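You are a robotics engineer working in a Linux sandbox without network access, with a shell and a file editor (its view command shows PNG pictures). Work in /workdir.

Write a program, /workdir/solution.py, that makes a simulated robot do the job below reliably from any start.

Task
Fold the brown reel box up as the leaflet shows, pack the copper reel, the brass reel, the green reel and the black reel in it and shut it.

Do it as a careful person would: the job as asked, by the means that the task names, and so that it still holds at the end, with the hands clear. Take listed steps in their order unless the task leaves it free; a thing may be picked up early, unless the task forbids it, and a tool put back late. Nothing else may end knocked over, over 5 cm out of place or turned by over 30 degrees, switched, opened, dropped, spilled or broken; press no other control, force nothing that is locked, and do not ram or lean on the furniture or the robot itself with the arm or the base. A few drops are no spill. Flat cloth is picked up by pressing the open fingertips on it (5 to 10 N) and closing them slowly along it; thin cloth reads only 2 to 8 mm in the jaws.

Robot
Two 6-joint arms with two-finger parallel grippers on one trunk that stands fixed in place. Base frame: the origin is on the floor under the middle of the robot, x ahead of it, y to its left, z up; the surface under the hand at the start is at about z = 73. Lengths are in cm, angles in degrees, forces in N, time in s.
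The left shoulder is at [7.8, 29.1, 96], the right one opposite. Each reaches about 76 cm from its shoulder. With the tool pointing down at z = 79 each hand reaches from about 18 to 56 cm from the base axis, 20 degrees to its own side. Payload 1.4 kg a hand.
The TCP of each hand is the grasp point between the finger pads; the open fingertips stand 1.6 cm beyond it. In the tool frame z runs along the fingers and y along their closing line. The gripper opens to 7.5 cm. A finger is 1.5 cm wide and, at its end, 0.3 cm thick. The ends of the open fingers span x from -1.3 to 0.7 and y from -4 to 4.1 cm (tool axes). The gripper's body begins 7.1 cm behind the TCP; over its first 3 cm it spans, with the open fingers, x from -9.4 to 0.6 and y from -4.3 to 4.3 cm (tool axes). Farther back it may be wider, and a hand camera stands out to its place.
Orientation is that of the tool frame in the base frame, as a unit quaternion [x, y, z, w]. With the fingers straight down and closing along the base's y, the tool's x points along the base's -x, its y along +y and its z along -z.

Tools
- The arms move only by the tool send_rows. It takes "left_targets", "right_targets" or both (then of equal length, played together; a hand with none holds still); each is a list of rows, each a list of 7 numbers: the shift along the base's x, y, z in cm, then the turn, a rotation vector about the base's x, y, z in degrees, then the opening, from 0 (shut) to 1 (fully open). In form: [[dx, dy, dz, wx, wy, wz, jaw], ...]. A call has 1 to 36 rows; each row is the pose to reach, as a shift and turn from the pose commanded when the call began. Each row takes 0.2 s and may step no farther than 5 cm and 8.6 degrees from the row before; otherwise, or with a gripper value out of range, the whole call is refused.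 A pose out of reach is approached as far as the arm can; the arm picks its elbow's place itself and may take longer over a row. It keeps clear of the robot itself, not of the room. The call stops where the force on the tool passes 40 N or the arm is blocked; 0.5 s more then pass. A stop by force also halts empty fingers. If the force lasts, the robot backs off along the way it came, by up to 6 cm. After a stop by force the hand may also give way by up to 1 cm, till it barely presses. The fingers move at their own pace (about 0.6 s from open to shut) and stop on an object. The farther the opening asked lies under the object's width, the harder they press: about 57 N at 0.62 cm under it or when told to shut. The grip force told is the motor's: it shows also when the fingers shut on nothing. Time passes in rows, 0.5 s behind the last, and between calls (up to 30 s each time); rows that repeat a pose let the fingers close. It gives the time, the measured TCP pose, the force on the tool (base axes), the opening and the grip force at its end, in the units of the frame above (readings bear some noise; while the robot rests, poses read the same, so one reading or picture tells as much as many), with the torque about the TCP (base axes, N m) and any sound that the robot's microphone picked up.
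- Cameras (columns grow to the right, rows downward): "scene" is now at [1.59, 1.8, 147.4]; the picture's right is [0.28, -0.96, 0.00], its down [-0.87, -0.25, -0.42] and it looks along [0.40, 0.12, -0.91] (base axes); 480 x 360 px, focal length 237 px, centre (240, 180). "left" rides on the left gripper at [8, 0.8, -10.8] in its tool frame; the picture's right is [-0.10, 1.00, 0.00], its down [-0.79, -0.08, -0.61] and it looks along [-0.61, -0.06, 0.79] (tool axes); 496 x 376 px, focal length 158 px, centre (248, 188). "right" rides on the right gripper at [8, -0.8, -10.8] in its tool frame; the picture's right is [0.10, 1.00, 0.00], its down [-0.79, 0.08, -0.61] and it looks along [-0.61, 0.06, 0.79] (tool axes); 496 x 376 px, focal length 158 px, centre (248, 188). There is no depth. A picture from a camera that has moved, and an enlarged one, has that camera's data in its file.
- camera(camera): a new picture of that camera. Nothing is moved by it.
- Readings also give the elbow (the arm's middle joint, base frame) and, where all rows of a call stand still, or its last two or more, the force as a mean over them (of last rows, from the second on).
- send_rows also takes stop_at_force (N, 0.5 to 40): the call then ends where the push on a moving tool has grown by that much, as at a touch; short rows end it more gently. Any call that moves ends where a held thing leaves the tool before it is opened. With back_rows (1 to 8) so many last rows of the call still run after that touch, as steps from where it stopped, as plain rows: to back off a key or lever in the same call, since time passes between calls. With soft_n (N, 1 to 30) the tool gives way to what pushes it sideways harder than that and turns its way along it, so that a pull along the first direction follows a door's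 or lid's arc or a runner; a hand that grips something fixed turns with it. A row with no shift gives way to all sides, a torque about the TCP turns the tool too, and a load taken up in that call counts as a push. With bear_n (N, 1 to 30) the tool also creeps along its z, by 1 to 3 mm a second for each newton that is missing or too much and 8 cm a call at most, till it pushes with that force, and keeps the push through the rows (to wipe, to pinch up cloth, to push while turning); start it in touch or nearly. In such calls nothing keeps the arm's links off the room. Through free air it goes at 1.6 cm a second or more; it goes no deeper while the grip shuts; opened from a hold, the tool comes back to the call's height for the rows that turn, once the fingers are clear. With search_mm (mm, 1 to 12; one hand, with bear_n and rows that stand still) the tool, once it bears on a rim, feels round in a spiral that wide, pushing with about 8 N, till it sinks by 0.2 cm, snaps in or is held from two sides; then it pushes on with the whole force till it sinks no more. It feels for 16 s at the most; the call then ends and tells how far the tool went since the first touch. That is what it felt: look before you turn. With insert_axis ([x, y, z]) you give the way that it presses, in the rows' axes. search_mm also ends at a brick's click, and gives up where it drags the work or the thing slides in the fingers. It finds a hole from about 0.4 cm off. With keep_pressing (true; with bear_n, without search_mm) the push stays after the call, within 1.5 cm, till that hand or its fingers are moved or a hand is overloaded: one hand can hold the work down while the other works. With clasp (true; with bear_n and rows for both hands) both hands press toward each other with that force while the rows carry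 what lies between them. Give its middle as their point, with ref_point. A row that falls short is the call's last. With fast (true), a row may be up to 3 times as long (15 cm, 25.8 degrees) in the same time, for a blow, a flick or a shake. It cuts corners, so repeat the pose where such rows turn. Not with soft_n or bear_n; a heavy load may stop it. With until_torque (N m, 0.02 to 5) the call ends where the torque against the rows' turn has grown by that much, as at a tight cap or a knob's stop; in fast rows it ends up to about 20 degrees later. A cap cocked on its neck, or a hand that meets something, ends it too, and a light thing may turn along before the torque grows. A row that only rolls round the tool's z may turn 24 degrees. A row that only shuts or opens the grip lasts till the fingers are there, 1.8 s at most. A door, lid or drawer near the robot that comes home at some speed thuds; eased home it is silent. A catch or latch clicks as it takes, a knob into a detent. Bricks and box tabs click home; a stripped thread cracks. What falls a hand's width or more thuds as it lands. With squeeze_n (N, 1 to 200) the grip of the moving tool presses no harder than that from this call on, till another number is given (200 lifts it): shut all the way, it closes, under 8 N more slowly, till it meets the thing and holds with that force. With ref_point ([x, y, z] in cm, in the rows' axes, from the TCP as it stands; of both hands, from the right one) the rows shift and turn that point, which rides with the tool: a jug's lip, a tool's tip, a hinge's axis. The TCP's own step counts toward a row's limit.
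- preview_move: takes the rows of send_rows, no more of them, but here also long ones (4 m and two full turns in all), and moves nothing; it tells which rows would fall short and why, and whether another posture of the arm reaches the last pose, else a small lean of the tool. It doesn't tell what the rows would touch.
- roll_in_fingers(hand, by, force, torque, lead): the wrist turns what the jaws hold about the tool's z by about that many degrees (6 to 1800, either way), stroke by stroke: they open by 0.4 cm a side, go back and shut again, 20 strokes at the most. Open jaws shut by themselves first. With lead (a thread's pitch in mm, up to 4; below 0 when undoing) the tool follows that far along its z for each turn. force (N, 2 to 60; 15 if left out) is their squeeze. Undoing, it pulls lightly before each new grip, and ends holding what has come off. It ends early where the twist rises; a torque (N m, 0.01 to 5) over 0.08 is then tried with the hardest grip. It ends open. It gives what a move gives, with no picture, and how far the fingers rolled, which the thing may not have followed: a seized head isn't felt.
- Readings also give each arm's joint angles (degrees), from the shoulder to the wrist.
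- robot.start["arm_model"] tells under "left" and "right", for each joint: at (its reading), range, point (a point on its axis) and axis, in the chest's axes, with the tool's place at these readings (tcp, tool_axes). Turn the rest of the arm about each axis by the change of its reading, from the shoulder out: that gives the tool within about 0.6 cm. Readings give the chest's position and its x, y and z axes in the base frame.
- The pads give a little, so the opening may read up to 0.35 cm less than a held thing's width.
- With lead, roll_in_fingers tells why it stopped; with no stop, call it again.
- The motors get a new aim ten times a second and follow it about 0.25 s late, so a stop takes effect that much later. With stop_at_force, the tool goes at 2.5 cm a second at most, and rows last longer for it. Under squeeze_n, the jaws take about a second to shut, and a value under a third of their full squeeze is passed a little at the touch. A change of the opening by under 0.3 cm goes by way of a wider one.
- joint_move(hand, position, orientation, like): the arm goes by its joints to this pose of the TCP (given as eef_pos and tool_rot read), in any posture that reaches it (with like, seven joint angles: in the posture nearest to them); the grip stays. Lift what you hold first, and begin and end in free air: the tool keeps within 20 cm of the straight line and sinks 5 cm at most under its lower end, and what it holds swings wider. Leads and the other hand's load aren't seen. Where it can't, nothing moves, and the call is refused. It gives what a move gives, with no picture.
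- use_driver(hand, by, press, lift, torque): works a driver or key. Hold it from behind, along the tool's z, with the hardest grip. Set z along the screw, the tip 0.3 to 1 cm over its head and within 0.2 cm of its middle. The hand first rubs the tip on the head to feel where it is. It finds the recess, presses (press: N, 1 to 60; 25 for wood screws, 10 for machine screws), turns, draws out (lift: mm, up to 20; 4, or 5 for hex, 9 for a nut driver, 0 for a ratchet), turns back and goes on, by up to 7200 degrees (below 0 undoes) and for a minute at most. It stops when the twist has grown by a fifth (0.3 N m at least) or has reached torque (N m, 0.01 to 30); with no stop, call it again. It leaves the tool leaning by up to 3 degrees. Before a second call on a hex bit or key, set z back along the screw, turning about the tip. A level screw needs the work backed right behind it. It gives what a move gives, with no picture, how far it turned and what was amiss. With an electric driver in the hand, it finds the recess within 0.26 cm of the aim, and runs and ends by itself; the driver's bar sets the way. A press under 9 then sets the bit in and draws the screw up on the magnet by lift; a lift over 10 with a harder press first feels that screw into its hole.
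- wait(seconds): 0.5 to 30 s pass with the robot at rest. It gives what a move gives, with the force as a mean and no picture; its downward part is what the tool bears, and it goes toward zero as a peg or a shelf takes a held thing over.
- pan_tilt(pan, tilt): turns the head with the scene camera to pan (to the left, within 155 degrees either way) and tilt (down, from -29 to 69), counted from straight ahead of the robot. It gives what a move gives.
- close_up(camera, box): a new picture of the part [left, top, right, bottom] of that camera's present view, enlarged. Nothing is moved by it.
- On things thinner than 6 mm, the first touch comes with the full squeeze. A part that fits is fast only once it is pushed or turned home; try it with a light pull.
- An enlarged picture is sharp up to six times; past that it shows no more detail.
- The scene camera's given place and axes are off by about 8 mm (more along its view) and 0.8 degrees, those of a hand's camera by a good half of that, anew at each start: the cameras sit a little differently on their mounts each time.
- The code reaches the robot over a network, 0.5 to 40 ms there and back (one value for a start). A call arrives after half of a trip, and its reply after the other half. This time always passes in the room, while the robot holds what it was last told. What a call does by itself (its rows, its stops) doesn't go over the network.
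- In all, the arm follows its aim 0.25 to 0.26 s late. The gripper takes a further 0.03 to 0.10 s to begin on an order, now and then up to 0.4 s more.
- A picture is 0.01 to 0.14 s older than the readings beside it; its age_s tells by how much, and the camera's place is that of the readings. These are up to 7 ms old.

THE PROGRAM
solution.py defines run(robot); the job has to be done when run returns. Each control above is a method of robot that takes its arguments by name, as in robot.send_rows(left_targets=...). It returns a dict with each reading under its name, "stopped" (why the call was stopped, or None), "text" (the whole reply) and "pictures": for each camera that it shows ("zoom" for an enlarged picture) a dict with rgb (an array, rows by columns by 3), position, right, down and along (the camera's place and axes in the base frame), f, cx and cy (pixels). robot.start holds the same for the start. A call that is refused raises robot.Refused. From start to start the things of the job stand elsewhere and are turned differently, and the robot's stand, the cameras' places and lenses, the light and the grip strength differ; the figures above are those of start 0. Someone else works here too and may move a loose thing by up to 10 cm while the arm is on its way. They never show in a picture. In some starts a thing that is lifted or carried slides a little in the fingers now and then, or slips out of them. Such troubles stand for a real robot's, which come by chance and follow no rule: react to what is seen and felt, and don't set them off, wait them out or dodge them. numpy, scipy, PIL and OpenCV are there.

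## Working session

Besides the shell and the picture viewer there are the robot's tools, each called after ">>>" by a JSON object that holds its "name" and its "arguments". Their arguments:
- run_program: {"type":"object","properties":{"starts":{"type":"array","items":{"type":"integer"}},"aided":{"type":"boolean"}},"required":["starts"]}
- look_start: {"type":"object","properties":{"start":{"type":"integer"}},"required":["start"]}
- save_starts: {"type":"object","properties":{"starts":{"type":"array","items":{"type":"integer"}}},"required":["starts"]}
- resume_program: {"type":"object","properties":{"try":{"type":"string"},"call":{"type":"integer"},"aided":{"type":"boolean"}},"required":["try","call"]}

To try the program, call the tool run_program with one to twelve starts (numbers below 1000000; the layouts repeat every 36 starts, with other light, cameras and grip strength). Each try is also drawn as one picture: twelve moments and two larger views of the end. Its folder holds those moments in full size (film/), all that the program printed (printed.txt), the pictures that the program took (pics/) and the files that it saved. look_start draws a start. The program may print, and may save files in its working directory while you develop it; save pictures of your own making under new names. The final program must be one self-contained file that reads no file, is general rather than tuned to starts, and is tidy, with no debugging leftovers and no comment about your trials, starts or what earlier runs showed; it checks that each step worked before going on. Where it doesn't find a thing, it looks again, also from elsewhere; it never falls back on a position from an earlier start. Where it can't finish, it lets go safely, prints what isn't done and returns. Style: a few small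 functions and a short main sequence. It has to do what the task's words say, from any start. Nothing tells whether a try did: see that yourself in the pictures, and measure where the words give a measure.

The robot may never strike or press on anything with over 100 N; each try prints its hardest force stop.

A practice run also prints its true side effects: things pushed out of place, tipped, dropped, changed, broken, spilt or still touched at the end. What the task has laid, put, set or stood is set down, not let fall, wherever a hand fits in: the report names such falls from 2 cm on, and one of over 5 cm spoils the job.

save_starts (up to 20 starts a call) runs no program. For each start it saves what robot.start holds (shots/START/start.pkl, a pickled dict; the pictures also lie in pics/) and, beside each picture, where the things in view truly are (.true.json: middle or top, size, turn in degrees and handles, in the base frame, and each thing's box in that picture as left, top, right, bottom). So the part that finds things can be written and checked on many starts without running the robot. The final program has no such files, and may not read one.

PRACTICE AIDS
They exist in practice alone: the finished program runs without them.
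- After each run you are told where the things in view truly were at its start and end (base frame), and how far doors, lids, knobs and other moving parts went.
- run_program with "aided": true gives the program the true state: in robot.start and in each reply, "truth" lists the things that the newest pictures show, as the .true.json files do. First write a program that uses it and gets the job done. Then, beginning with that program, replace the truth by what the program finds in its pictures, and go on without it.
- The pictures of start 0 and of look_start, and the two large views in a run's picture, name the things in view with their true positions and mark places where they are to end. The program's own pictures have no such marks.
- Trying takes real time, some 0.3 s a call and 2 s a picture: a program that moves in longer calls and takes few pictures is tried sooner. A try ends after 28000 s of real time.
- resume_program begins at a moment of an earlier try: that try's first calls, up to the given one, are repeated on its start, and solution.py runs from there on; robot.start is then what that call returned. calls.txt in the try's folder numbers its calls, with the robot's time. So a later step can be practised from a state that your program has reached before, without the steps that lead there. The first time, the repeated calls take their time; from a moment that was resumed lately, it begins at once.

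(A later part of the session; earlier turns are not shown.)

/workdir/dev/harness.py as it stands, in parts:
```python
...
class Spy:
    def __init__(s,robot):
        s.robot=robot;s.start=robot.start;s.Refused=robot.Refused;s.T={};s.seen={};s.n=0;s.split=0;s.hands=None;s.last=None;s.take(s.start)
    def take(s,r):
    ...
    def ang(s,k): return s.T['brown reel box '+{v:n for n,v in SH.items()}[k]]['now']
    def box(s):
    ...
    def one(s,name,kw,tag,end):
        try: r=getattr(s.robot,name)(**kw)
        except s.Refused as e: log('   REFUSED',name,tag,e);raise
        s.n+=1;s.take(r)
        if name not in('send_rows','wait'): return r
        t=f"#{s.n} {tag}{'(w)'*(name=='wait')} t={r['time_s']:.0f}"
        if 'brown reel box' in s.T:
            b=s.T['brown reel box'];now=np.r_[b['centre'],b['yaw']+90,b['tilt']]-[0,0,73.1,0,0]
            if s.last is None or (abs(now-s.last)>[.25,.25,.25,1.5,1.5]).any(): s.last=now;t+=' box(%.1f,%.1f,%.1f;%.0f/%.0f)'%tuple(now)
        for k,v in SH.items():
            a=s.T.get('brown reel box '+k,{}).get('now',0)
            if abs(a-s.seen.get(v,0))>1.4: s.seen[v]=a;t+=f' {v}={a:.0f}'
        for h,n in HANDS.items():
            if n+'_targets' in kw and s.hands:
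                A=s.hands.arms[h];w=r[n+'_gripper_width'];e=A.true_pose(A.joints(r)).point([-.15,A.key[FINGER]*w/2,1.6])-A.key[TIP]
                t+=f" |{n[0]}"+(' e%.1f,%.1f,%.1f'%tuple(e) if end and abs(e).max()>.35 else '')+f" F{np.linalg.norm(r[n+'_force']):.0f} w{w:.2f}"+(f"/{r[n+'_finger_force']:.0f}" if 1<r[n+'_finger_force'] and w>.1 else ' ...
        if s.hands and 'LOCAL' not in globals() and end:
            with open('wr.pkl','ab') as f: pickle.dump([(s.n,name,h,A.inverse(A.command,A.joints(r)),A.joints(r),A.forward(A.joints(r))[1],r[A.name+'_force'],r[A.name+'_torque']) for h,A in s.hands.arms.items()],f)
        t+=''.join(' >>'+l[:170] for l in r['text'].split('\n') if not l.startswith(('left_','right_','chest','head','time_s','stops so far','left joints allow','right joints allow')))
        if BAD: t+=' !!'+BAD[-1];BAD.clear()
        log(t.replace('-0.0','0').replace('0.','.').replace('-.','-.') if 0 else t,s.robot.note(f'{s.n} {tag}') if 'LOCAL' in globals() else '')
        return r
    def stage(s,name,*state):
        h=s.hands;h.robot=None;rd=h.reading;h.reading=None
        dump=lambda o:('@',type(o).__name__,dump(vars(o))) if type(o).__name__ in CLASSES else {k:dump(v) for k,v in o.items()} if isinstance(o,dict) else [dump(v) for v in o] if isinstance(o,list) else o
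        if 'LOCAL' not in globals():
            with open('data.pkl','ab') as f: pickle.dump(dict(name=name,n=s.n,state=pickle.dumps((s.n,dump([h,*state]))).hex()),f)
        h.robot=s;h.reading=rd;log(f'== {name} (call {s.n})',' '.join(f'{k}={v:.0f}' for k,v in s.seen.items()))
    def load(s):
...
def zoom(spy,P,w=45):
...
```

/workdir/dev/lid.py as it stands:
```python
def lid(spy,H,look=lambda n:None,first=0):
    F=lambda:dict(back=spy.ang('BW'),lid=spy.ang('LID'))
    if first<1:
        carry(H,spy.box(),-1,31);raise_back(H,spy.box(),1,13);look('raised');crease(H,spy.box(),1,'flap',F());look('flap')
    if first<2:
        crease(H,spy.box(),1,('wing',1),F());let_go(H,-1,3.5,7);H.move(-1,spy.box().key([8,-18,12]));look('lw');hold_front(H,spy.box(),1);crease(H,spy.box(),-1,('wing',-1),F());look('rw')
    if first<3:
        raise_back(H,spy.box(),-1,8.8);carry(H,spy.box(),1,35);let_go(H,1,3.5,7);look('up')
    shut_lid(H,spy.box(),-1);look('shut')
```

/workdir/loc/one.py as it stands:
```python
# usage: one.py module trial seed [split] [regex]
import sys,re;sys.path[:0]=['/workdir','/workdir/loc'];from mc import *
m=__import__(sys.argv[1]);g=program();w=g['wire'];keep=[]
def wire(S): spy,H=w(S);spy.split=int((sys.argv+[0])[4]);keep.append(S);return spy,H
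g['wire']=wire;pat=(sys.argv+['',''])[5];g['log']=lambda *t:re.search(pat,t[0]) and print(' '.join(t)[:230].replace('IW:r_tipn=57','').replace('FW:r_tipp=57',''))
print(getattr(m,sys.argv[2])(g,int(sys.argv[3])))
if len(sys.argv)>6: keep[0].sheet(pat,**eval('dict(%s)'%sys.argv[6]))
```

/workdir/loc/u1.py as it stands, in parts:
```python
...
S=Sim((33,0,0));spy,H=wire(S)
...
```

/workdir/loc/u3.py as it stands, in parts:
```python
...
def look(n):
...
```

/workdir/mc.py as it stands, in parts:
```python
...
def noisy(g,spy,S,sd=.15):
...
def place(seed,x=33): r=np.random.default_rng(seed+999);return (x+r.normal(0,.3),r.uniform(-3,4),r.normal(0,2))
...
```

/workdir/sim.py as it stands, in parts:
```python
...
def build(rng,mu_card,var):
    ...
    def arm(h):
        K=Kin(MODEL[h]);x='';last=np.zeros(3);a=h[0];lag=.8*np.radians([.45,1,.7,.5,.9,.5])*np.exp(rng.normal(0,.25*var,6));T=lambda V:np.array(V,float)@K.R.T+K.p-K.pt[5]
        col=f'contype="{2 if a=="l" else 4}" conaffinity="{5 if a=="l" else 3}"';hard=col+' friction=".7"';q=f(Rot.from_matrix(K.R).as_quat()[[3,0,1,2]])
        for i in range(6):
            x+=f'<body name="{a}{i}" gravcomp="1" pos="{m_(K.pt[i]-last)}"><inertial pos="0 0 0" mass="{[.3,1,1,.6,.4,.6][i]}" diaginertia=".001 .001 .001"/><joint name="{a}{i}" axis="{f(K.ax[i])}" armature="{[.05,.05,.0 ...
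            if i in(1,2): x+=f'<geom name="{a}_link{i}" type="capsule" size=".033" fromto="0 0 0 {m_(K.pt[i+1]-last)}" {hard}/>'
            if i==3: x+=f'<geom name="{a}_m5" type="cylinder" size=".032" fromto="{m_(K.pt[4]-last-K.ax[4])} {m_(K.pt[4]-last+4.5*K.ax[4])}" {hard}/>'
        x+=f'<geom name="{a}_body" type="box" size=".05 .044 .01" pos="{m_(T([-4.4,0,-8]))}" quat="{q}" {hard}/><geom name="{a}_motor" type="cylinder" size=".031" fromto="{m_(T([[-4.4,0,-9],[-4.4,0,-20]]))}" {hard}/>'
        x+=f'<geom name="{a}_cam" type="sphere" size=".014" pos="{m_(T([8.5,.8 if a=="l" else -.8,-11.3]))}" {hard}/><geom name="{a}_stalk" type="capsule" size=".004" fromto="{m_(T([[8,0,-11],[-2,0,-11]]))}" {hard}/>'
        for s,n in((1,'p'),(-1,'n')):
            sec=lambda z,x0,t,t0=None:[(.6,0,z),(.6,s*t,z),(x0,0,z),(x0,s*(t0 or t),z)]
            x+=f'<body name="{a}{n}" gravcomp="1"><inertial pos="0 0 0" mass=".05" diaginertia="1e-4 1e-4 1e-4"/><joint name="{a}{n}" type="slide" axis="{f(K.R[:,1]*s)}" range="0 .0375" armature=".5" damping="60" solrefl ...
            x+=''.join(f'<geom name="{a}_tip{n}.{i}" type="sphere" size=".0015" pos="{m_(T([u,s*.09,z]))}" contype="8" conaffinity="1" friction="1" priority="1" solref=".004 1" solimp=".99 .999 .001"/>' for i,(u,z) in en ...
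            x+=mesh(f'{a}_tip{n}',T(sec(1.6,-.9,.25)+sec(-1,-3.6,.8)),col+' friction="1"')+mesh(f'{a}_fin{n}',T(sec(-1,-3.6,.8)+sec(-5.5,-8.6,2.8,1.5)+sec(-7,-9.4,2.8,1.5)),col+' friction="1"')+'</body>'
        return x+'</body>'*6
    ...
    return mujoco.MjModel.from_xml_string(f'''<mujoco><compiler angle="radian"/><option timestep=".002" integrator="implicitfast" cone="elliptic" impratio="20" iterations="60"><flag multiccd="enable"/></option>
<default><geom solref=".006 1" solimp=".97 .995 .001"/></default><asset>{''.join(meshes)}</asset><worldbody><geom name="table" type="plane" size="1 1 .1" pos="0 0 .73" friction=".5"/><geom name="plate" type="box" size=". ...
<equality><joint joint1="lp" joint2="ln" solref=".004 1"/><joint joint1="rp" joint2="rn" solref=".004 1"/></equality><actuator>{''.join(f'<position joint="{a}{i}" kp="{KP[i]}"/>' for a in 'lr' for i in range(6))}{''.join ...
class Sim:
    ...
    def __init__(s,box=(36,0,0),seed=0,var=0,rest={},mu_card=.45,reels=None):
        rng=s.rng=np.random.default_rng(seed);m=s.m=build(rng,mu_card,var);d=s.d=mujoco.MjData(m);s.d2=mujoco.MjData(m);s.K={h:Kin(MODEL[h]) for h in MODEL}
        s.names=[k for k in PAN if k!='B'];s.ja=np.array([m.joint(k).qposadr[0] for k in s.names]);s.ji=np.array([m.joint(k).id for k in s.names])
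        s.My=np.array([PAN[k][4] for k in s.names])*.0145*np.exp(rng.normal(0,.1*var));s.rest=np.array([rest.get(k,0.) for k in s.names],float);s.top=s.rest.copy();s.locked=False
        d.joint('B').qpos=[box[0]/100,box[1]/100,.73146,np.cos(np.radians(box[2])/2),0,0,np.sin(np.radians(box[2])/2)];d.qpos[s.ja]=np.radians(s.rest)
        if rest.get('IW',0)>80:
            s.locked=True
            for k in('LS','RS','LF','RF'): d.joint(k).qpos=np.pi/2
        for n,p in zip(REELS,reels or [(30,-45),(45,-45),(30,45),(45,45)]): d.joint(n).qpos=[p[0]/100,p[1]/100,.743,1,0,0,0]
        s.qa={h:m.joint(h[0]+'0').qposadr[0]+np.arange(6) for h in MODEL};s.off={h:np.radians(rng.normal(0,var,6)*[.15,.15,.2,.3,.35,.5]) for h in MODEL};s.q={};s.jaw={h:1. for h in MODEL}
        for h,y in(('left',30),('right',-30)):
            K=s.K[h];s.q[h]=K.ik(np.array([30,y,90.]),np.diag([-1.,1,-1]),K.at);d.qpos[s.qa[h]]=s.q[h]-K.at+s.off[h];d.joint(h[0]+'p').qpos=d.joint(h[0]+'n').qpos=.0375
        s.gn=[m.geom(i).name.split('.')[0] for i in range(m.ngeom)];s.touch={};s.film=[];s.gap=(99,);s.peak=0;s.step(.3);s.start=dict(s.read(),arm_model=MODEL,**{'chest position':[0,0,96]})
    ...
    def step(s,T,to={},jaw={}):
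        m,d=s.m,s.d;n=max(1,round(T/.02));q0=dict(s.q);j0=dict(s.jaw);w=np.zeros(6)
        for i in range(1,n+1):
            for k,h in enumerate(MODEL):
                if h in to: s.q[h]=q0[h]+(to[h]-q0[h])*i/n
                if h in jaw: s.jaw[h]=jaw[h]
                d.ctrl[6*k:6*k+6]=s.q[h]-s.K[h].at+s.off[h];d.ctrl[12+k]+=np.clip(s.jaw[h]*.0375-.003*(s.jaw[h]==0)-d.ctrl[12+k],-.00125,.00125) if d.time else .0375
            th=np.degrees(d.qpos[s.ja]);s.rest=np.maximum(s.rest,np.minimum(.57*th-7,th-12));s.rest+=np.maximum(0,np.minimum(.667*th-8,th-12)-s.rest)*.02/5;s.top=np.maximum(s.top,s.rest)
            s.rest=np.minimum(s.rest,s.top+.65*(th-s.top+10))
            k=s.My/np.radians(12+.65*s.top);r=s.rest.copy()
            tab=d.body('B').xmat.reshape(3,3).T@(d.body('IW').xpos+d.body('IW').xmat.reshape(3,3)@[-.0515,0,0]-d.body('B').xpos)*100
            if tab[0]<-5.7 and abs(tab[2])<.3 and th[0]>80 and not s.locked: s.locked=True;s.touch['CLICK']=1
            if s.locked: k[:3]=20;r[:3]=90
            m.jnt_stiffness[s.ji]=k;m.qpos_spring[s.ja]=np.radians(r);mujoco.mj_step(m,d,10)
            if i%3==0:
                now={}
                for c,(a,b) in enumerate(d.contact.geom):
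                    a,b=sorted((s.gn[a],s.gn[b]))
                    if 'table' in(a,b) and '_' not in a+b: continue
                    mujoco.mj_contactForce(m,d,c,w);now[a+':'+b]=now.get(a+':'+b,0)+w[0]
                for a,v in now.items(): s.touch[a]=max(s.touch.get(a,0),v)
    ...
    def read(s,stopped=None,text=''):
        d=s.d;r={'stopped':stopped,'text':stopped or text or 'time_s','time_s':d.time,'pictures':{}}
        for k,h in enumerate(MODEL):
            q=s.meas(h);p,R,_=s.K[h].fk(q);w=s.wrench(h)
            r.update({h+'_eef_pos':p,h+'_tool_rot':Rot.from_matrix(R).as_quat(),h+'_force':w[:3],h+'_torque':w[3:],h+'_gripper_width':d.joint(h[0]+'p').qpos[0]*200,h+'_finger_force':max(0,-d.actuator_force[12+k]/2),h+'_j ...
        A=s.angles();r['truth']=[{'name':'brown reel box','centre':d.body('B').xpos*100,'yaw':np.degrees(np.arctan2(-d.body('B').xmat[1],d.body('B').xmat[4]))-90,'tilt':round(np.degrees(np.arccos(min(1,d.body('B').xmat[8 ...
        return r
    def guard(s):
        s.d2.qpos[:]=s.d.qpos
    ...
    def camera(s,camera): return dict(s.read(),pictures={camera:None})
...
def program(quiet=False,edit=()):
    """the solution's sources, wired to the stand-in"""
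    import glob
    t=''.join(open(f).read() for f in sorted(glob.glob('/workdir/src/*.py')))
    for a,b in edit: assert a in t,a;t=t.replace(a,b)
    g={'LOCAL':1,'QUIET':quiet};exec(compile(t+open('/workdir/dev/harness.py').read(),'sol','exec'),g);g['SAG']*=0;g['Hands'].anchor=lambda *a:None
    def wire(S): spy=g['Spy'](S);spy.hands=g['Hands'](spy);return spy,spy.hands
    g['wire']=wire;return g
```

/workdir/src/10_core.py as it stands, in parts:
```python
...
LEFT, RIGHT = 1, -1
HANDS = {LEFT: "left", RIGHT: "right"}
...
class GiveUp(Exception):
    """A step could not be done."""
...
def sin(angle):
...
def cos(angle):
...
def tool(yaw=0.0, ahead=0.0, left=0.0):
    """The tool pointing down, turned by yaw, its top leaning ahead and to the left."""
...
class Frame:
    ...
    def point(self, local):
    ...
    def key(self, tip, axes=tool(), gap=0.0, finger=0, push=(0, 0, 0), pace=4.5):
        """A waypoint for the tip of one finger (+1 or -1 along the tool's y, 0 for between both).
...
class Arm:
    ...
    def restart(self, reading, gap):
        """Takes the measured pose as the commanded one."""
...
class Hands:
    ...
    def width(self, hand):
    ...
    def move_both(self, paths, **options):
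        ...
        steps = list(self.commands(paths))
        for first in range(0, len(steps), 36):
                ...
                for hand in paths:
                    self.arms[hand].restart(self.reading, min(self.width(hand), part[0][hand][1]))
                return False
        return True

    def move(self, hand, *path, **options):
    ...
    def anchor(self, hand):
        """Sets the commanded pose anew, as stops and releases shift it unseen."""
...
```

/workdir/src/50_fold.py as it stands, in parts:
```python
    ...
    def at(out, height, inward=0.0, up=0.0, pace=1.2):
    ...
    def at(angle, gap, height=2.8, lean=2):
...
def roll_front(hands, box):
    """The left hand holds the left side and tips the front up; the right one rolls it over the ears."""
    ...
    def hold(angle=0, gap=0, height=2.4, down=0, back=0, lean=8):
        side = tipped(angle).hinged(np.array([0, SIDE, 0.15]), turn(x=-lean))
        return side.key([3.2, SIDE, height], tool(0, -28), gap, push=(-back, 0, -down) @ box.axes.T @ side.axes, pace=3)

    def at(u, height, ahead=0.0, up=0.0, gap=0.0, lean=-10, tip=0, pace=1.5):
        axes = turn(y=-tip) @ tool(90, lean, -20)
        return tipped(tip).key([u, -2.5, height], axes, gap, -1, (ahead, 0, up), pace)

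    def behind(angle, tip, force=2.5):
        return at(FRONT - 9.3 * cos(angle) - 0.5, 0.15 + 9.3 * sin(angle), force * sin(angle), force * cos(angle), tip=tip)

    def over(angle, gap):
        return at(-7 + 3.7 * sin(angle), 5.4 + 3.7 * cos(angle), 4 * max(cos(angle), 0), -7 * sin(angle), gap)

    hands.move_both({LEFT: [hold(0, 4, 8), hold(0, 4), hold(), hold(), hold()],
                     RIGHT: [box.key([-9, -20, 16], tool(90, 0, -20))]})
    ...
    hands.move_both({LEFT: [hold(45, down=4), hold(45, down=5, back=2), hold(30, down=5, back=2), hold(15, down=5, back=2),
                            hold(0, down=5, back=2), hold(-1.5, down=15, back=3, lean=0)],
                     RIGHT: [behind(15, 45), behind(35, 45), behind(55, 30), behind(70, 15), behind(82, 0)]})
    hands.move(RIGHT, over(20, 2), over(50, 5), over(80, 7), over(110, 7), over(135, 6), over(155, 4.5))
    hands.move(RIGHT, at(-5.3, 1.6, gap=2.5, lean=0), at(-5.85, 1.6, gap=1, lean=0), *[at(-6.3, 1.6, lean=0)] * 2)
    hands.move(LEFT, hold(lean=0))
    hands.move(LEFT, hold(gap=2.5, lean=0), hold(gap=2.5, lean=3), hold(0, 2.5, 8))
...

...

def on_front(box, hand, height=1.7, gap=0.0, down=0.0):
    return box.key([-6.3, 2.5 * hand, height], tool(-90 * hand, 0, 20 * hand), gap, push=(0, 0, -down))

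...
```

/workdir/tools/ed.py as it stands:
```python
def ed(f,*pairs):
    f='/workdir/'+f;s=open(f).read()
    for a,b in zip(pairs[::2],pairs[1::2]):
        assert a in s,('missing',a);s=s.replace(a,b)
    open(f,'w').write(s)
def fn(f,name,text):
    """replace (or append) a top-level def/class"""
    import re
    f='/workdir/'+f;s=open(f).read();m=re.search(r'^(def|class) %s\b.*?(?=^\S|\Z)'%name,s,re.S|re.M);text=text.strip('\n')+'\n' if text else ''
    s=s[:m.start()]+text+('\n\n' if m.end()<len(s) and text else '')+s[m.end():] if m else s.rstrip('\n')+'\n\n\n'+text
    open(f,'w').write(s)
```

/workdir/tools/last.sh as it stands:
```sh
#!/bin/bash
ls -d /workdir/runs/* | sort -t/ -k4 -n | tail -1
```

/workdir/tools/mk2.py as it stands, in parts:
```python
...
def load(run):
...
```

View /workdir/pics/m.png

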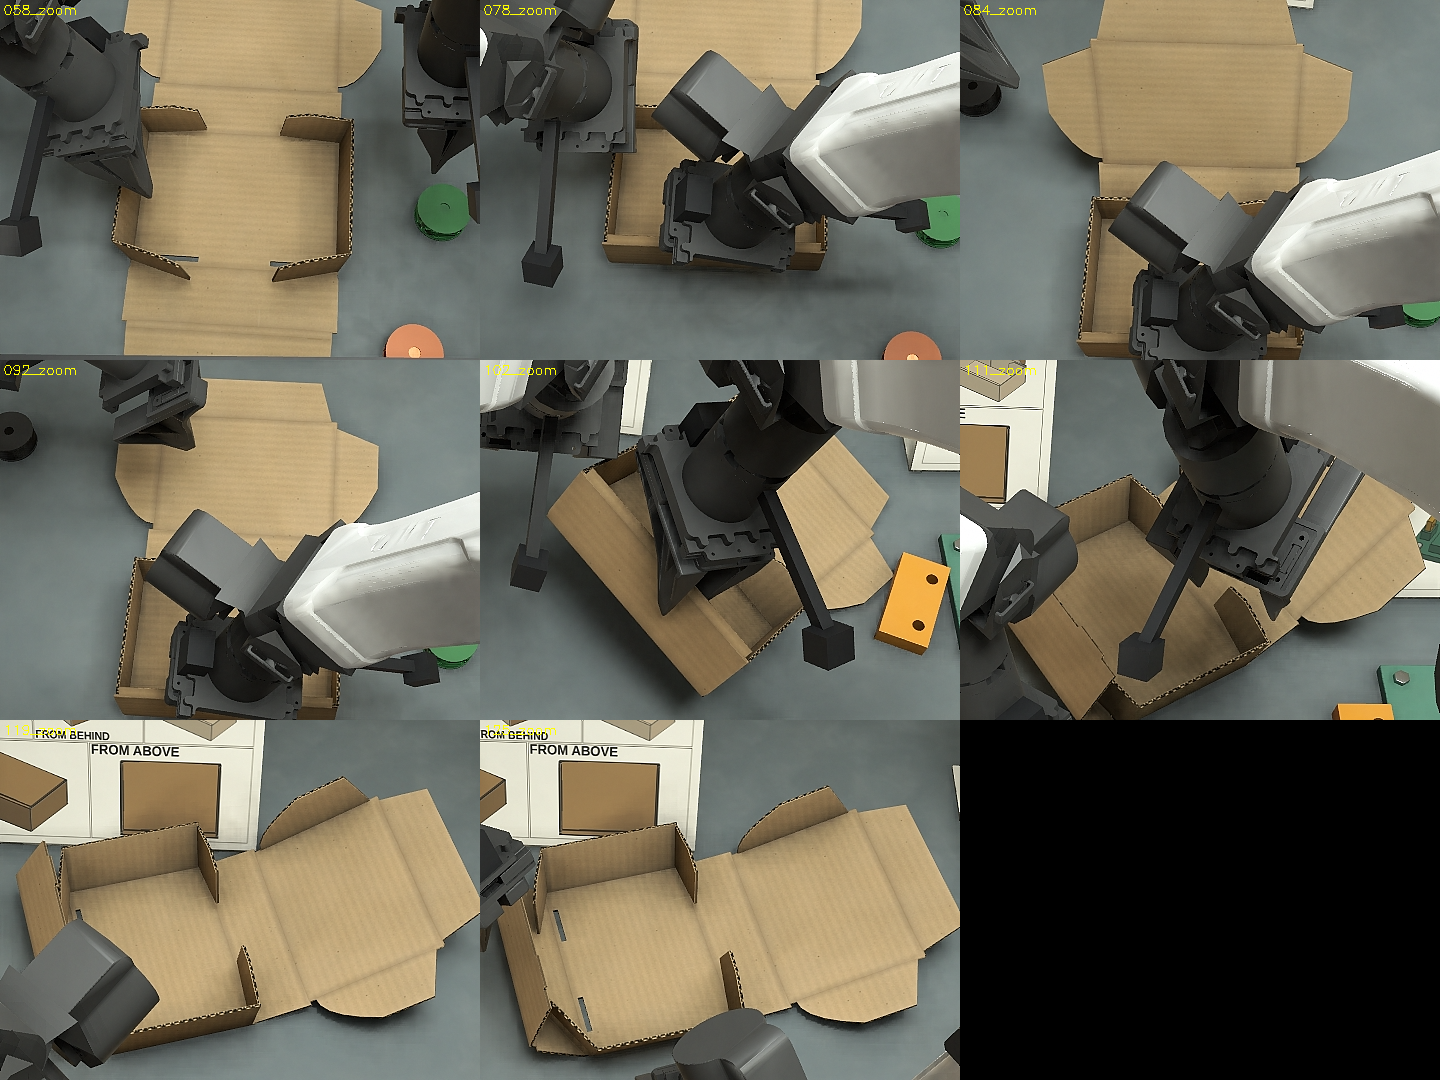

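```bash
cd /workdir
python3 - <<'EOF'
import pickle,numpy as np
np.set_printoptions(precision=2,suppress=True,linewidth=200)
f=open('runs/031_start0/wr.pkl','rb');D=[]
try:
    while 1: D+=pickle.load(f)
except EOFError: pass
K=np.array([80,80,80,10,10,10.])
for h in(1,-1):
  for nm in('send_rows','wait'):
    E=[]
    for n,name,hh,qc,q,J,F,T in D:
        if hh==h and n<=51 and name==nm:
            e=J@(q-J.T@np.r_[F,T]/K-qc);E.append(np.r_[e[:3]*100,np.degrees(e[3:]),np.linalg.norm(F)])
    E=np.array(E)
    for lab,k in(('light',E[:,6]<8),('loaded',E[:,6]>=8)): print(h,nm,lab,k.sum(),E[k].mean(0),E[k].std(0))
for n,name,hh,qc,q,J,F,T in D:
    if n in(52,53,57,60,63,65,66,67,69,71,72): e=J@(q-J.T@np.r_[F,T]/K-qc);print(n,hh,np.r_[e[:3]*100,np.degrees(e[3:])],end='\n' if hh<0 else ' ')
EOF
```

```text
1 send_rows light 20 [-0.05 -0.04 -0.1   0.05  0.25 -0.01  2.52] [1.04 0.47 0.38 1.41 2.72 0.47 1.6 ]
1 send_rows loaded 12 [ 0.22  0.06  0.03  0.08 -0.91 -0.05 16.36] [0.57 0.51 0.28 1.48 1.14 0.25 1.94]
1 wait light 1 [-1.22  1.27 -0.58  3.16  2.78  0.84  2.68] [0. 0. 0. 0. 0. 0. 0.]
1 wait loaded 5 [-0.09  0.33 -0.13  0.64  0.   -0.35 13.98] [0.79 0.36 0.38 1.22 1.82 0.58 3.32]
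-1 send_rows light 20 [-0.4  -0.2  -0.1  -0.65  1.03 -0.07  1.77] [0.89 0.61 0.37 1.5  2.16 0.46 0.75]
-1 send_rows loaded 12 [ 0.22 -0.05  0.1  -0.17 -0.77 -0.   15.86] [0.39 0.39 0.24 1.13 0.8  0.15 1.69]
-1 wait light 2 [-0.69 -0.68 -0.64 -1.73  1.81  0.38  2.09] [0.11 0.22 0.3  0.28 0.27 0.43 0.32]
-1 wait loaded 4 [ 0.4  -0.03  0.21 -0.07 -1.15 -0.03 14.45] [0.15 0.24 0.18 0.45 0.26 0.05 2.  ]
52 1 [ 1.72 -1.28  1.5  -4.89 -3.58  0.01] 52 -1 [-0.49  0.17  0.22  0.84  1.74  0.47]
57 1 [-6.75  4.2  -3.23 10.07 13.07 -3.98] 57 -1 [ 1.23  0.61  0.48  1.47 -3.28 -0.51]
60 1 [-0.5  -0.35 -0.4  -0.48  1.13 -0.71] 60 -1 [ 0.11 -0.9  -0.59 -1.98 -0.57 -0.71]
63 1 [ 0.82 -0.05  0.84 -1.03 -2.9   0.39] 63 -1 [ 0.62 -0.01 -0.13 -0.13 -2.1  -0.28]
65 1 [-0.67  0.41 -1.31  1.23  3.18  0.25] 65 -1 [ 0.37 -0.47 -0.58 -1.19 -1.49 -1.22]
66 1 [  5.46   1.54  12.82  -5.99 -21.88   5.65] 66 -1 [ 1.3   0.86  1.34  2.11 -2.25 -2.31]
67 1 [ 0.51 -0.29 -0.62 -0.3   0.41 -0.31] 67 -1 [ 1.19  0.77  1.17  1.79 -2.13 -2.53]
69 1 [-1.63 -0.71 -1.52 -0.86  6.25 -1.46] 69 -1 [ 1.05  0.98  1.39  2.32 -1.79 -2.44]
71 1 [-0.2   2.88  0.03 -5.47 -1.28 -0.93] 71 -1 [ 0.66  1.08  1.31  2.74 -0.58 -2.19]
72 1 [ 1.23 -0.64  1.38 -1.16 -4.27 -0.56] 72 -1 [ 0.52  0.78  1.29  1.85 -0.54 -2.75]
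```

```bash
cd /workdir && PYTHONPATH=tools python3 - <<'EOF'
from ed import *
import re
s=open('dev/harness.py').read();a=s.index("        if s.hands and 'LOCAL' not in globals() and end:");b=s.index("        t+=''.join(' >>'");open('dev/harness.py','w').write(s[:a]+s[b:])
ed('dev/harness.py',"""        return r
    def stage""","""        if s.strict and r['stopped']: raise GiveUp('stop')
        return r
    def stage""","s.split=0;","s.split=0;s.strict=0;","' '.join(f'{k}={v:.0f}' for k,v in s.seen.items())","' '.join(f'{k}={s.ang(k):.0f}' for k in s.seen)","l[:170]","l.replace('approached as far as the arm can','').replace('(the readings are from after the stop); the commanded pose is now the measured one','')[:150]")
ed('src/10_core.py',"""                    self.arms[hand].restart(self.reading, min(self.width(hand), part[0][hand][1]))
""","""                    self.arms[hand].restart(self.reading, min(self.width(hand), part[0][hand][1]))
                for hand in HANDS:
                    self.anchor(hand)
""")
ed('sim.py',"*.0145*np.exp(rng.normal(0,.1*var));","*.0145*np.exp(rng.normal(0,.1*var))*np.exp(rng.normal(0,.06*var,14));s.soft=rng.uniform(0,.3)*var;","k=s.My/np.radians","k=s.My*(1+s.soft*(.5-np.clip(s.top/50,0,1)))/np.radians")
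ed('src/50_fold.py',"""    def over(angle, gap):
        return at(-7 + 3.7 * sin(angle), 5.4 + 3.7 * cos(angle), 4 * max(cos(angle), 0), -7 * sin(angle), gap)

""","","tool(90, lean, -20)","tool(90, lean, -28)","""    hands.move(RIGHT, over(20, 2), over(50, 5), over(80, 7), over(110, 7), over(135, 6), over(155, 4.5))
    hands.move(RIGHT, at(-5.3, 1.6, gap=2.5, lean=0), at(-5.85, 1.6, gap=1, lean=0), *[at(-6.3, 1.6, lean=0)] * 2)
""","""    hands.move(RIGHT, at(-5.7, 8, 7, -2), at(-4.3, 7, 8, -5, 2), at(-3.3, 5.5, 6, -9, 5), at(-3.3, 3.3, 1, -12, 5.5),
               at(-4.2, 1.8, -4, -12, 4.5, -5))
    hands.move(RIGHT, at(-5.3, 1.5, -6, -12, 2.5, 0), at(-5.85, 1.5, -3, -12, 1, 0), *[at(-6.3, 1.5, 0, -12, lean=0)] * 2)
    hands.move(RIGHT, at(-6.3, 1.5, lean=0))
""","FRONT - 9.3 * cos(angle) - 0.5, 0.15 + 9.3 * sin(angle)","FRONT - 8.8 * cos(angle) - 0.5, 0.15 + 8.8 * sin(angle)",'tool(-90 * hand, 0, 20 * hand), gap, push','tool(-90 * hand, 0, 28 * hand), gap, push','height=1.7','height=1.5')
EOF
cat > loc/m2.py <<'EOF'
import sys;sys.path.insert(0,'/workdir');from mc import *
def front(g,seed):
    r=np.random.default_rng(seed);S=Sim(place(seed,33.3),seed,1,{k:v+r.normal(0,2) for k,v in dict(LS=80,RS=80,LF=74,RF=74,LB=89,RB=89).items()});spy,H=g['wire'](S)
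    g['roll_front'](H,noisy(g,spy,S));return 'ok' if S.locked else '%.0f/%.0f/%.0f/%.0f'%tuple(spy.ang(k) for k in('FW','WT','IW','RF'))
if __name__=='__main__': mc(front,n=16)
EOF
time python3 loc/m2.py; python3 loc/one.py m2 front 1 3 | tail -22 | cut -c1-200 | sed 's/LS:l_tip.=5.//g'
```

```text
[] ok ok ok ok ok ok ok ok ok ok ok ok ok ok ok ok
#8 roll_front.6 t=8 box(34.9,1.3,4.3;4/38) LS=83 BW=37 |l F13 w0.37/57  
#9 roll_front.9 t=9 box(35.4,1.3,4.8;5/45) BW=44 |l e-0.2,0.1,0.4 F14 w0.37/57  
#10 roll_front.3 t=10 |r F5 w-0.05  
#11 roll_front.6 t=11 |r F7 w-0.05  
#12 roll_front.9 t=12 |r F4 w-0.05  
#13 roll_front.3 t=13 FW=6 WT=3 IW=3 LID=0 |l F6 w0.37/57 |r F10 w-0.05   IW:r_tipn=3
#14 roll_front.6 t=14 box(35.9,1.2,5.0;7/45) LS=85 FW=18 WT=8 IW=7 |l F7 w0.37/57 |r F12 w-0.05 IW:r_tipn=4  
#15 roll_front.9 t=15 box(35.1,1.1,4.0;7/35) RS=79 RF=74 LF=79 FW=39 BW=35 |l F12 w0.37/57 |r F6 w-0.05 IW:r_tipn=4  
#16 roll_front.12 t=16 box(34.2,1.0,2.3;6/19) RS=78 LS=82 RF=80 LF=82 FW=58 BW=20 |l F10 w0.37/57 |r F8 w-0.05 IW:r_tipn=4  
#17 roll_front.15 t=17 box(33.7,1.0,0.5;6/4) RF=85 LF=86 FW=72 |l F7 w0.37/57 |r F8 w-0.05 IW:r_tipn=3  
#18 roll_front.18 t=18 box(33.8,1.1,0.0;6/0) LS=89 LF=88 FW=74 |l F20 w0.37/57 |r e0.4,0.2,0.4 F7 w-0.05 IW:r_tipn=5  
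#19 roll_front.3 t=19 RS=81 RF=94 LF=90 FW=91 WT=35 IW=10 |r F13 w0.97 FW:LF=6 IW:r_tipn=8   GAP2.0,l_m5,r_finn
#20 roll_front.6 t=20 RS=87 WT=76 |r F11 w4.99 FW:LF=7 RF:WT=2 IW:r_tipn=7   GAP1.7,l_m5,r_finn
#21 roll_front.9 t=21 RS=90 RF=90 WT=103 IW=41 |r F14 w5.02/2 FW:LF=3 RF:WT=7 IW:r_tipn=9   LF:WT=20
#22 roll_front.12 t=21 IW=64 |r F12 w4.53/3 FW:LF=5 LF:WT=18 RF:WT=12 IW:r_tipn=9   IW:LF=2 IW:RF=2
#23 roll_front.3 t=22 box(33.2,1.0,0.0;5/0) RS=88 WT=90 IW=90 |r F9 w1.06/6   B:IW=44 CLICK=1 IW:r_finn=9
#24 roll_front.6 t=23 |r e0.5,0.1,-0.5 F9 w1.01/57 IW:r_finn=2  
#25 roll_front.3 t=24 LS=90 |r e0.5,0.1,-0.5 F3 w1.01/57  
#26 roll_front.3 t=25 |l F7 w0.37/57  
#27 roll_front.3 t=26 |l F7 w2.50 LS:l_tipp=22 LS:l_tipn=22
#28 roll_front.6 t=26 |l F6 w2.50 
ok
real	0m11.750s
user	0m22.159s
sys	0m0.271s
```

```bash
cd /workdir && cat > dev/e2.py <<'EOF'
def run(robot):
  try:
    spy=Spy(robot);H,=spy.load();spy.strict=1;look=lambda n:(zoom(spy,spy.box().point([8,0,3]),58),spy.stage(n));spy.camera(camera='scene')
    roll_front(H,spy.box());look('front')
    if abs(spy.ang('IW')-90)<15: lid(spy,H,look)
  except GiveUp: zoom(spy,spy.box().point([8,0,3]),58)
EOF
python3 tools/mk2.py e2 31 side-1
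```

```text
resume at call 42
```

>>> {"name": "resume_program", "arguments": {"try": "031_start0", "call": 42, "aided": true}}

```text
start 0: the program ran to its end; ended at 155 s after 17 calls; force stops 0; side effects: reel box front is still touched; reel box inner is still touched; picture: runs/032_start0/film.png
truly, at the start (base frame, cm): brown reel box middle [38.1, 4.8, 73.1], turned -96.0 degrees; copper reel middle [19.8, -11.7, 74.0], turned -4.0 degrees; brown reel box inside top [38.3, 4.8, 73.3], turned -96.0 degrees; brass reel middle [21.8, 30.1, 74.0], turned -62.0 degrees; green reel middle [32.0, -16.0, 74.0], turned -86.0 degrees; black reel middle [53.9, 26.8, 74.0], turned -71.0 degrees; brown reel box right side middle [36.9, -6.9, 73.1], turned to 0.0 degrees (shut 90.0, open 0.0); brown reel box right front ear middle [27.7, -5.9, 73.1], turned to -0.0 degrees (shut 90.0, open 0.0); brown reel box right back ear middle [46.0, -7.8, 73.1], turned to 0.0 degrees (shut 90.0, open 0.0); brown reel box front wall middle [28.9, 5.7, 73.1], turned to -0.0 degrees (shut 90.0, open 0.0); brown reel box left front ear middle [30.1, 17.4, 73.1], turned to -0.0 degrees (shut 90.0, open 0.0); brown reel box wall top middle [26.1, 6.0, 73.1], turned to -0.0 degrees (shut 90.0, open 0.0); brown reel box inner wall middle [23.2, 6.3, 73.1], turned to -0.0 degrees (shut 90.0, open 0.0); brown reel box left side middle [39.3, 16.4, 73.1], turned to 0.0 degrees (shut 90.0, open 0.0); brown reel box back wall middle [47.3, 3.8, 73.1], turned to -0.0 degrees (shut 90.0, open 0.0); brown reel box right lid wing middle [55.1, -7.7, 73.1], turned to 0.0 degrees (shut 90.0, open 0.0)
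truly, at the end (base frame, cm): brown reel box middle [32.9, 2.4, 73.2], turned -95.0 degrees; copper reel middle [19.0, -12.8, 74.0], turned -4.0 degrees; brown reel box inside top [33.1, 2.4, 73.4], turned -95.0 degrees; brass reel middle [21.8, 30.1, 74.0], turned -62.0 degrees; green reel middle [31.9, -16.3, 74.0], turned -85.0 degrees; black reel middle [53.9, 26.8, 74.0], turned -71.0 degrees; brown reel box right front ear middle [26.1, -3.4, 75.9], turned to 89.8 degrees (shut 90.0, open 0.0); brown reel box front wall middle [26.3, 2.9, 75.8], turned to 90.3 degrees (shut 90.0, open 0.0); brown reel box inner wall middle [26.9, 2.9, 76.1], turned to 109.9 degrees (shut 90.0, open 0.0); brown reel box wall top middle [26.7, 2.9, 78.5], turned to 70.3 degrees (shut 90.0, open 0.0); brown reel box left side middle [33.7, 11.5, 75.8], turned to 89.5 degrees (shut 90.0, open 0.0); brown reel box right side middle [32.2, -6.8, 75.8], turned to 88.3 degrees (shut 90.0, open 0.0); brown reel box left back ear middle [39.8, 8.2, 75.7], turned to 88.5 degrees (shut 90.0, open 0.0); brown reel box left front ear middle [27.1, 9.1, 75.8], turned to 89.8 degrees (shut 90.0, open 0.0); brown reel box right back ear middle [38.8, -4.5, 75.8], turned to 88.2 degrees (shut 90.0, open 0.0); brown reel box back wall middle [42.0, 1.6, 73.9], turned to 17.2 degrees (shut 90.0, open 0.0)
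truly, parts that move: brown reel box right side turns from 90 (shut) to 0 (open) degrees: 0 at the start, 0 to 143 on the way, 88.3 at the end; brown reel box right front ear turns from 90 (shut) to 0 (open) degrees: -0 at the start, -18.7 to 137 on the way, 89.8 at the end; brown reel box right back ear turns from 90 (shut) to 0 (open) degrees: 0 at the start, -18.7 to 153 on the way, 88.2 at the end; brown reel box front wall turns from 90 (shut) to 0 (open) degrees: -0 at the start, -0 to 90.3 on the way, 90.3 at the end; brown reel box left front ear turns from 90 (shut) to 0 (open) degrees: -0 at the start, -15.4 to 131.7 on the way, 89.8 at the end; brown reel box wall top turns from 90 (shut) to 0 (open) degrees: -0 at the start, -0 to 83 on the way, 70.3 at the end; brown reel box inner wall turns from 90 (shut) to 0 (open) degrees: -0 at the start, -0 to 109.9 on the way, 109.9 at the end; brown reel box left side turns from 90 (shut) to 0 (open) degrees: 0 at the start, 0 to 142 on the way, 89.5 at the end
```

```bash
cd /workdir; cat $(tools/last.sh)/log.txt; python3 tools/mont.py last 'pics/*zoom*.png' 3 480
```

```text
#44 roll_front t=136 box(33.3,2.2,0.0;-3/0) RS=82 LS=82 RF=75 LF=72 RB=89 LB=89 |l F2 w0.21/57 |r F1 w0.00 
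#45 roll_front t=138 box(35.4,2.0,4.9;-3/45) BW=44 |l e-0.2,0.4,-0.1 F5 w0.21/57 
#46 roll_front t=140 |r F3 w0.00 
#47 roll_front t=144 box(33.8,2.3,0.0;-1/0) RS=76 LS=88 RF=85 LF=88 FW=75 WT=7 IW=6 BW=18 |l e-0.4,0.2,-0.3 F12 w0.21/57 |r e0.6,0.1,0.3 F3 w0.00 >>left hand out of reach, : row 18 (row 18: the arm would meet the robot's body; short by 1.1 cm and 3.0 degrees) 
#50 roll_front t=148 box(33.2,2.3,0.1;-3/0) RS=89 RF=90 LF=90 FW=89 WT=83 IW=83 |r e-1.0,-1.4,-1.3 F9 w4.45 >>right hand out of reach, : row 10 (row 10: the arm would meet the robot's body; short by 0.6 cm and 2.0 degrees) 
#53 roll_front t=151 box(32.7,2.3,0.0;-5/0) FW=90 WT=71 IW=110 |r e-0.4,-1.4,-0.9 F8 w0.89/57 
#54 roll_front t=152 |r e-0.3,-1.2,-0.8 F5 w0.88/57 
#55 roll_front t=153 LS=90 |l F3 w0.21/57 
#56 roll_front t=154 |l F1 w2.51 
== front (call 59) RS=88 LS=90 RF=90 LF=90 RB=88 LB=88 BW=17 FW=90 WT=70 IW=110
```

View /workdir/pics/m.png

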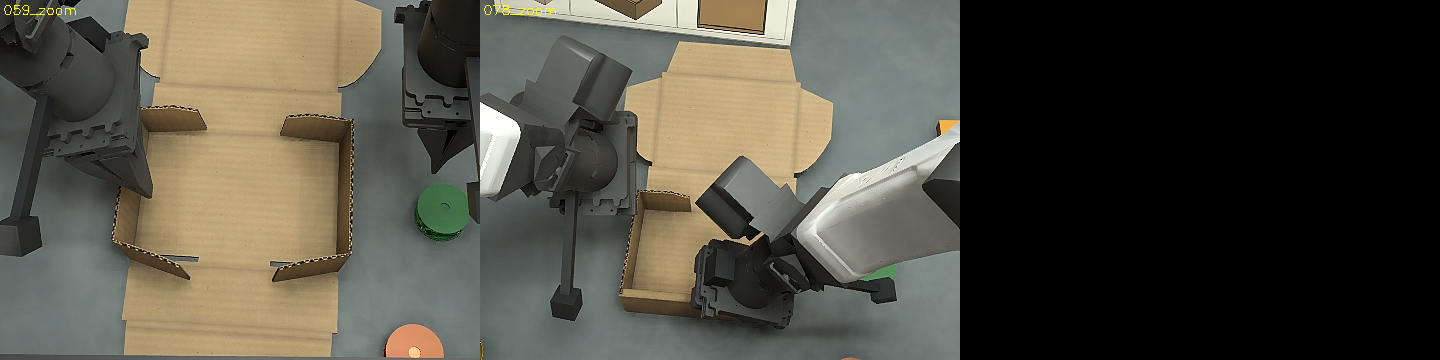

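```bash
cd /workdir && grep -ho "row [0-9]*: [^)]*)" runs/*/log.txt | sed 's/row [0-9]*: //; s/short by.* cm and//' | sort | uniq -c | sort -rn | head -20
cat > loc/q.py <<'EOF'
import sys;sys.path.insert(0,'/workdir');from mc import *
g=program(True);S=Sim((33.3,2.2,-3),0,0,dict(LS=80,RS=80,LF=74,RF=74,LB=89,RB=89));spy,H=g['wire'](S);o=S.send_rows
def f(**k):
    r=o(**k);t=''
    for h in(1,-1):
        A=H.arms[h];t+=f"{np.degrees(S.q[A.name]).round()} tcp{A.command.origin.round(1)} cam{A.command.point([8.5,0,-11.3]).round(1)} "
    print(t,S.gap);return r
S.send_rows=f;g['roll_front'](H,spy.box())
EOF
python3 loc/q.py
```

```text
     10 the arm would meet the other arm;  0.0 degrees)
      6 the arm would meet the robot's body;  0.0 degrees)
      4 the arm would meet the robot's body;  3.0 degrees)
      3 joint 6 at its end (1 is at the shoulder)
      3 joint 4 at its end (1 is at the shoulder)
      2 the arm would meet the robot's body;  5.0 degrees)
      2 the arm would meet the robot's body;  4.0 degrees)
      2 the arm would meet the robot's body;  2.0 degrees)
      2 the arm would meet the other arm;  3.0 degrees)
      1 the arm would meet the robot's body;  8.0 degrees)
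      1 the arm would meet the robot's body;  1.0 degrees)
      1 the arm would meet the robot's body;  0.0 degrees; no clear posture reaches the last pose from here)
      1 the arm would meet the other arm;  7.0 degrees)
      1 the arm would meet the other arm;  4.0 degrees)
      1 the arm would meet the other arm;  2.0 degrees)
[ 31.  24. 135.  -7.  97.  29.] tcp[35.6 12.  76.1] cam[22.9 13.3 82.2] [ 32. -18. 136.  50.  73. -54.] tcp[ 23.  -17.7  90.5] cam[ 22.5 -29.7  98. ]  (5.0, 'r_finn', 'plate')
[21. 60. 67. 67. 78. 21.] tcp[40.2 11.8 77.6] cam[35.3 12.9 90.8] [ 32. -18. 136.  50.  73. -54.] tcp[ 23.  -17.7  90.5] cam[ 22.5 -29.7  98. ]  (5.0, 'l_link1', 'plate')
[21. 60. 67. 67. 78. 21.] tcp[40.2 11.8 77.6] cam[35.3 12.9 90.8] [ 66.  -1. 129.  22.  89. -21.] tcp[20.5 -0.8 88.6] cam[ 18.3 -13.4  94.7]  (4.522016011619236, 'r_tipp', 'plate')
[ 37.  30. 134.   9. 102.  30.] tcp[28.5 15.1 72.7] cam[17.7 14.9 81.8] [ 59.  11. 133.   6.  89. -27.] tcp[25.7 -0.7 83.2] cam[ 22.8 -13.3  88.9]  (2.4748890533801973, 'l_cam', 'plate')
[ 37.  30. 134.   9. 102.  30.] tcp[28.5 15.1 72.7] cam[17.7 14.9 81.8] [ 54.  30. 134.   6.  74. -30.] tcp[20.6 -5.9 72.5] cam[ 21.  -17.3  80.8]  (2.4748890533801973, 'l_cam', 'plate')
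[ 37.  30. 134.   9. 102.  30.] tcp[28.5 15.1 72.7] cam[17.7 14.9 81.8] [ 50.  31. 130.   6.  75. -33.] tcp[24.4 -4.7 72.9] cam[ 24.3 -16.5  80.8]  (2.4748890533801973, 'l_cam', 'plate')
[ 37.  30. 134.   9. 102.  30.] tcp[28.5 15.1 72.7] cam[17.7 14.9 81.8] [ 50.  29. 128.   1.  73. -33.] tcp[26.9 -0.9 75.6] cam[ 26.3 -13.7  81.6]  (2.4748890533801973, 'l_cam', 'plate')
[ 35.  26. 129.   1. 104.  30.] tcp[36.  11.1 76.4] cam[23.3 11.8 82.6] [ 50.  29. 128.   1.  73. -33.] tcp[26.9 -0.9 75.6] cam[ 26.3 -13.7  81.6]  (3.319796381259247, 'l_body', 'r_body')
[ 29.  12. 132.   7.  95.  27.] tcp[36.1 12.6 82.5] cam[23.3 14.2 88.5] [ 50.  29. 128.   1.  73. -33.] tcp[26.9 -0.9 75.6] cam[ 26.3 -13.7  81.6]  (3.319796381259247, 'l_body', 'r_body')
```

```bash
cd /workdir && grep -ho "out of reach[^>]*" runs/*/log.txt | awk '{print length, $0}' | sort -rn | cut -c1-260 | sed -n '1p;4p;9p'; grep -ho "arm can: [^(]*" runs/*/log.txt | sed 's/[0-9]\+/N/g' | sort | uniq -c
PYTHONPATH=tools python3 - <<'EOF'
from ed import *
ed('sim.py','size=".15 .45 .01" pos=".005 0 .86"','size=".15 .45 .04" pos=".005 0 .83"','type="sphere" size=".014"','type="sphere" size=".016"')
ed('src/50_fold.py','tool(0, -28), gap','tool(0, -22), gap','hold(-1.5, down=15, back=3, lean=0)','hold(-1.5, down=11, back=1.5, lean=0)',"""at(-3.3, 3.3, 1, -12, 5.5),
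               at(-4.2, 1.8, -4, -12, 4.5, -5))
    hands.move(RIGHT, at(-5.3, 1.5, -6, -12, 2.5, 0), at(-5.85, 1.5, -3, -12, 1, 0), *[at(-6.3, 1.5, 0, -12, lean=0)] * 2)
    hands.move(RIGHT, at(-6.3, 1.5, lean=0))
""","""at(-3.6, 4, 2, -11, 4.5, -5),
               at(-4.8, 3.4, 0, -12, 2.5, 0), at(-5.6, 2.4, 0, -16, 1.4, 0, pace=0.5), at(-5.85, 1.4, 0, -20, 1, 0, pace=0.5))
    hands.move(RIGHT, at(-5.85, 1.4, 0, -3, 1, 0))
""")
fn('src/50_fold.py','press_front','''
def press_front(hands, box):
    def at(height, down=0.0, pace=4.5):
        return box.key([-6.2, 6.5, height], tool(0, 0, 28), push=(0, 0, -down), pace=pace)

    hands.move(LEFT, at(9), at(6.6), at(5.5, 3, 0.4), at(5.4, 15))
    hands.move(LEFT, at(5.4, 27))
    hands.move(RIGHT, *[on_front(box, RIGHT)] * 2)
    hands.move(LEFT, at(5.5), at(9))
''')
ed('dev/e2.py',"roll_front(H,spy.box());look('front')","spy.split=4;roll_front(H,spy.box());spy.split=0;press_front(H,spy.box());look('front')")
EOF
python3 loc/m2.py; python3 tools/mk2.py e2 31 side-1
```

```text
141 out of reach, approached as far as the arm can: row 22 (row 22: joint 6 at its end (1 is at the shoulder); short by 0.1 cm and 5.0 degrees)']
139 out of reach, approached as far as the arm can: row 1 (row 1: joint 6 at its end (1 is at the shoulder); short by 0.1 cm and 7.0 degrees)']
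134 out of reach, approached as far as the arm can: row 21 (row 21: the arm would meet the robot's body; short by 0.4 cm and 0.0 degrees) 
     37 arm can: row N 
[] 90/102/73/89 91/105/65/90 91/105/64/90 91/105/64/90 91/106/62/90!stop 90/102/73/89 90/105/64/90 91/106/62/90 91/106/62/90!stop!cam 91/105/64/90 90/105/65/90 91/105/64/90!stop 91/105/65/90 90/103/70/89 91/105/63/90!stop 91/106/62/90!stop
resume at call 42
```

>>> {"name": "resume_program", "arguments": {"try": "031_start0", "call": 42, "aided": true}}

```text
start 0: the program ran to its end; ended at 168 s after 30 calls; force stops 0; side effects: none; picture: runs/033_start0/film.png
truly, at the start (base frame, cm): brown reel box middle [38.1, 4.8, 73.1], turned -96.0 degrees; copper reel middle [19.8, -11.7, 74.0], turned -4.0 degrees; brown reel box inside top [38.3, 4.8, 73.3], turned -96.0 degrees; brass reel middle [21.8, 30.1, 74.0], turned -62.0 degrees; green reel middle [32.0, -16.0, 74.0], turned -86.0 degrees; black reel middle [53.9, 26.8, 74.0], turned -71.0 degrees; brown reel box right side middle [36.9, -6.9, 73.1], turned to 0.0 degrees (shut 90.0, open 0.0); brown reel box right front ear middle [27.7, -5.9, 73.1], turned to -0.0 degrees (shut 90.0, open 0.0); brown reel box right back ear middle [46.0, -7.8, 73.1], turned to 0.0 degrees (shut 90.0, open 0.0); brown reel box front wall middle [28.9, 5.7, 73.1], turned to -0.0 degrees (shut 90.0, open 0.0); brown reel box left front ear middle [30.1, 17.4, 73.1], turned to -0.0 degrees (shut 90.0, open 0.0); brown reel box wall top middle [26.1, 6.0, 73.1], turned to -0.0 degrees (shut 90.0, open 0.0); brown reel box inner wall middle [23.2, 6.3, 73.1], turned to -0.0 degrees (shut 90.0, open 0.0); brown reel box left side middle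 [39.3, 16.4, 73.1], turned to 0.0 degrees (shut 90.0, open 0.0); brown reel box back wall middle [47.3, 3.8, 73.1], turned to -0.0 degrees (shut 90.0, open 0.0); brown reel box right lid wing middle [55.1, -7.7, 73.1], turned to 0.0 degrees (shut 90.0, open 0.0)
truly, at the end (base frame, cm): brown reel box middle [34.5, 2.9, 73.1], turned -96.0 degrees; copper reel middle [19.0, -12.8, 74.0], turned -4.0 degrees; brown reel box inside top [34.6, 2.8, 73.3], turned -96.0 degrees; brass reel middle [21.8, 30.1, 74.0], turned -62.0 degrees; green reel middle [31.9, -16.3, 74.0], turned -85.0 degrees; black reel middle [53.9, 26.8, 74.0], turned -71.0 degrees; brown reel box right front ear middle [25.3, -4.2, 76.2], turned to 44.6 degrees (shut 90.0, open 0.0); brown reel box front wall middle [25.3, 3.8, 73.2], turned to 0.4 degrees (shut 90.0, open 0.0); brown reel box left front ear middle [27.5, 10.5, 76.0], turned to 61.6 degrees (shut 90.0, open 0.0); brown reel box wall top middle [22.4, 4.1, 73.2], turned to 0.1 degrees (shut 90.0, open 0.0); brown reel box right side middle [33.4, -7.1, 75.6], turned to 71.5 degrees (shut 90.0, open 0.0); brown reel box inner wall middle [19.6, 4.4, 73.2], turned to 0.0 degrees (shut 90.0, open 0.0); brown reel box left side middle [35.4, 12.3, 75.7], turned to 82.8 degrees (shut 90.0, open 0.0); brown reel box right back ear middle [40.1, -5.0, 76.5], turned to 88.1 degrees (shut 90.0, open 0.0); brown reel box left back ear middle [41.5, 8.8, 76.0], turned to 88.8 degrees (shut 90.0, open 0.0); brown reel box back wall middle [43.6, 1.9, 73.4], turned to 4.9 degrees (shut 90.0, open 0.0)
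truly, parts that move: brown reel box right side turns from 90 (shut) to 0 (open) degrees: 0 at the start, 0 to 81.8 on the way, 71.5 at the end; brown reel box right front ear turns from 90 (shut) to 0 (open) degrees: -0 at the start, -0 to 74.8 on the way, 44.6 at the end; brown reel box right back ear turns from 90 (shut) to 0 (open) degrees: 0 at the start, 0 to 89.2 on the way, 88.1 at the end; brown reel box front wall turns from 90 (shut) to 0 (open) degrees: -0 at the start, -0.1 to 9 on the way, 0.4 at the end; brown reel box left front ear turns from 90 (shut) to 0 (open) degrees: -0 at the start, -0 to 71.5 on the way, 61.6 at the end; brown reel box wall top turns from 90 (shut) to 0 (open) degrees: -0 at the start, -0 to 0.1 on the way, 0.1 at the end; brown reel box inner wall turns from 90 (shut) to 0 (open) degrees: -0 at the start, -0 to -0 on the way, 0 at the end; brown reel box left side turns from 90 (shut) to 0 (open) degrees: 0 at the start, 0 to 92 on the way, 82.8 at the end
```

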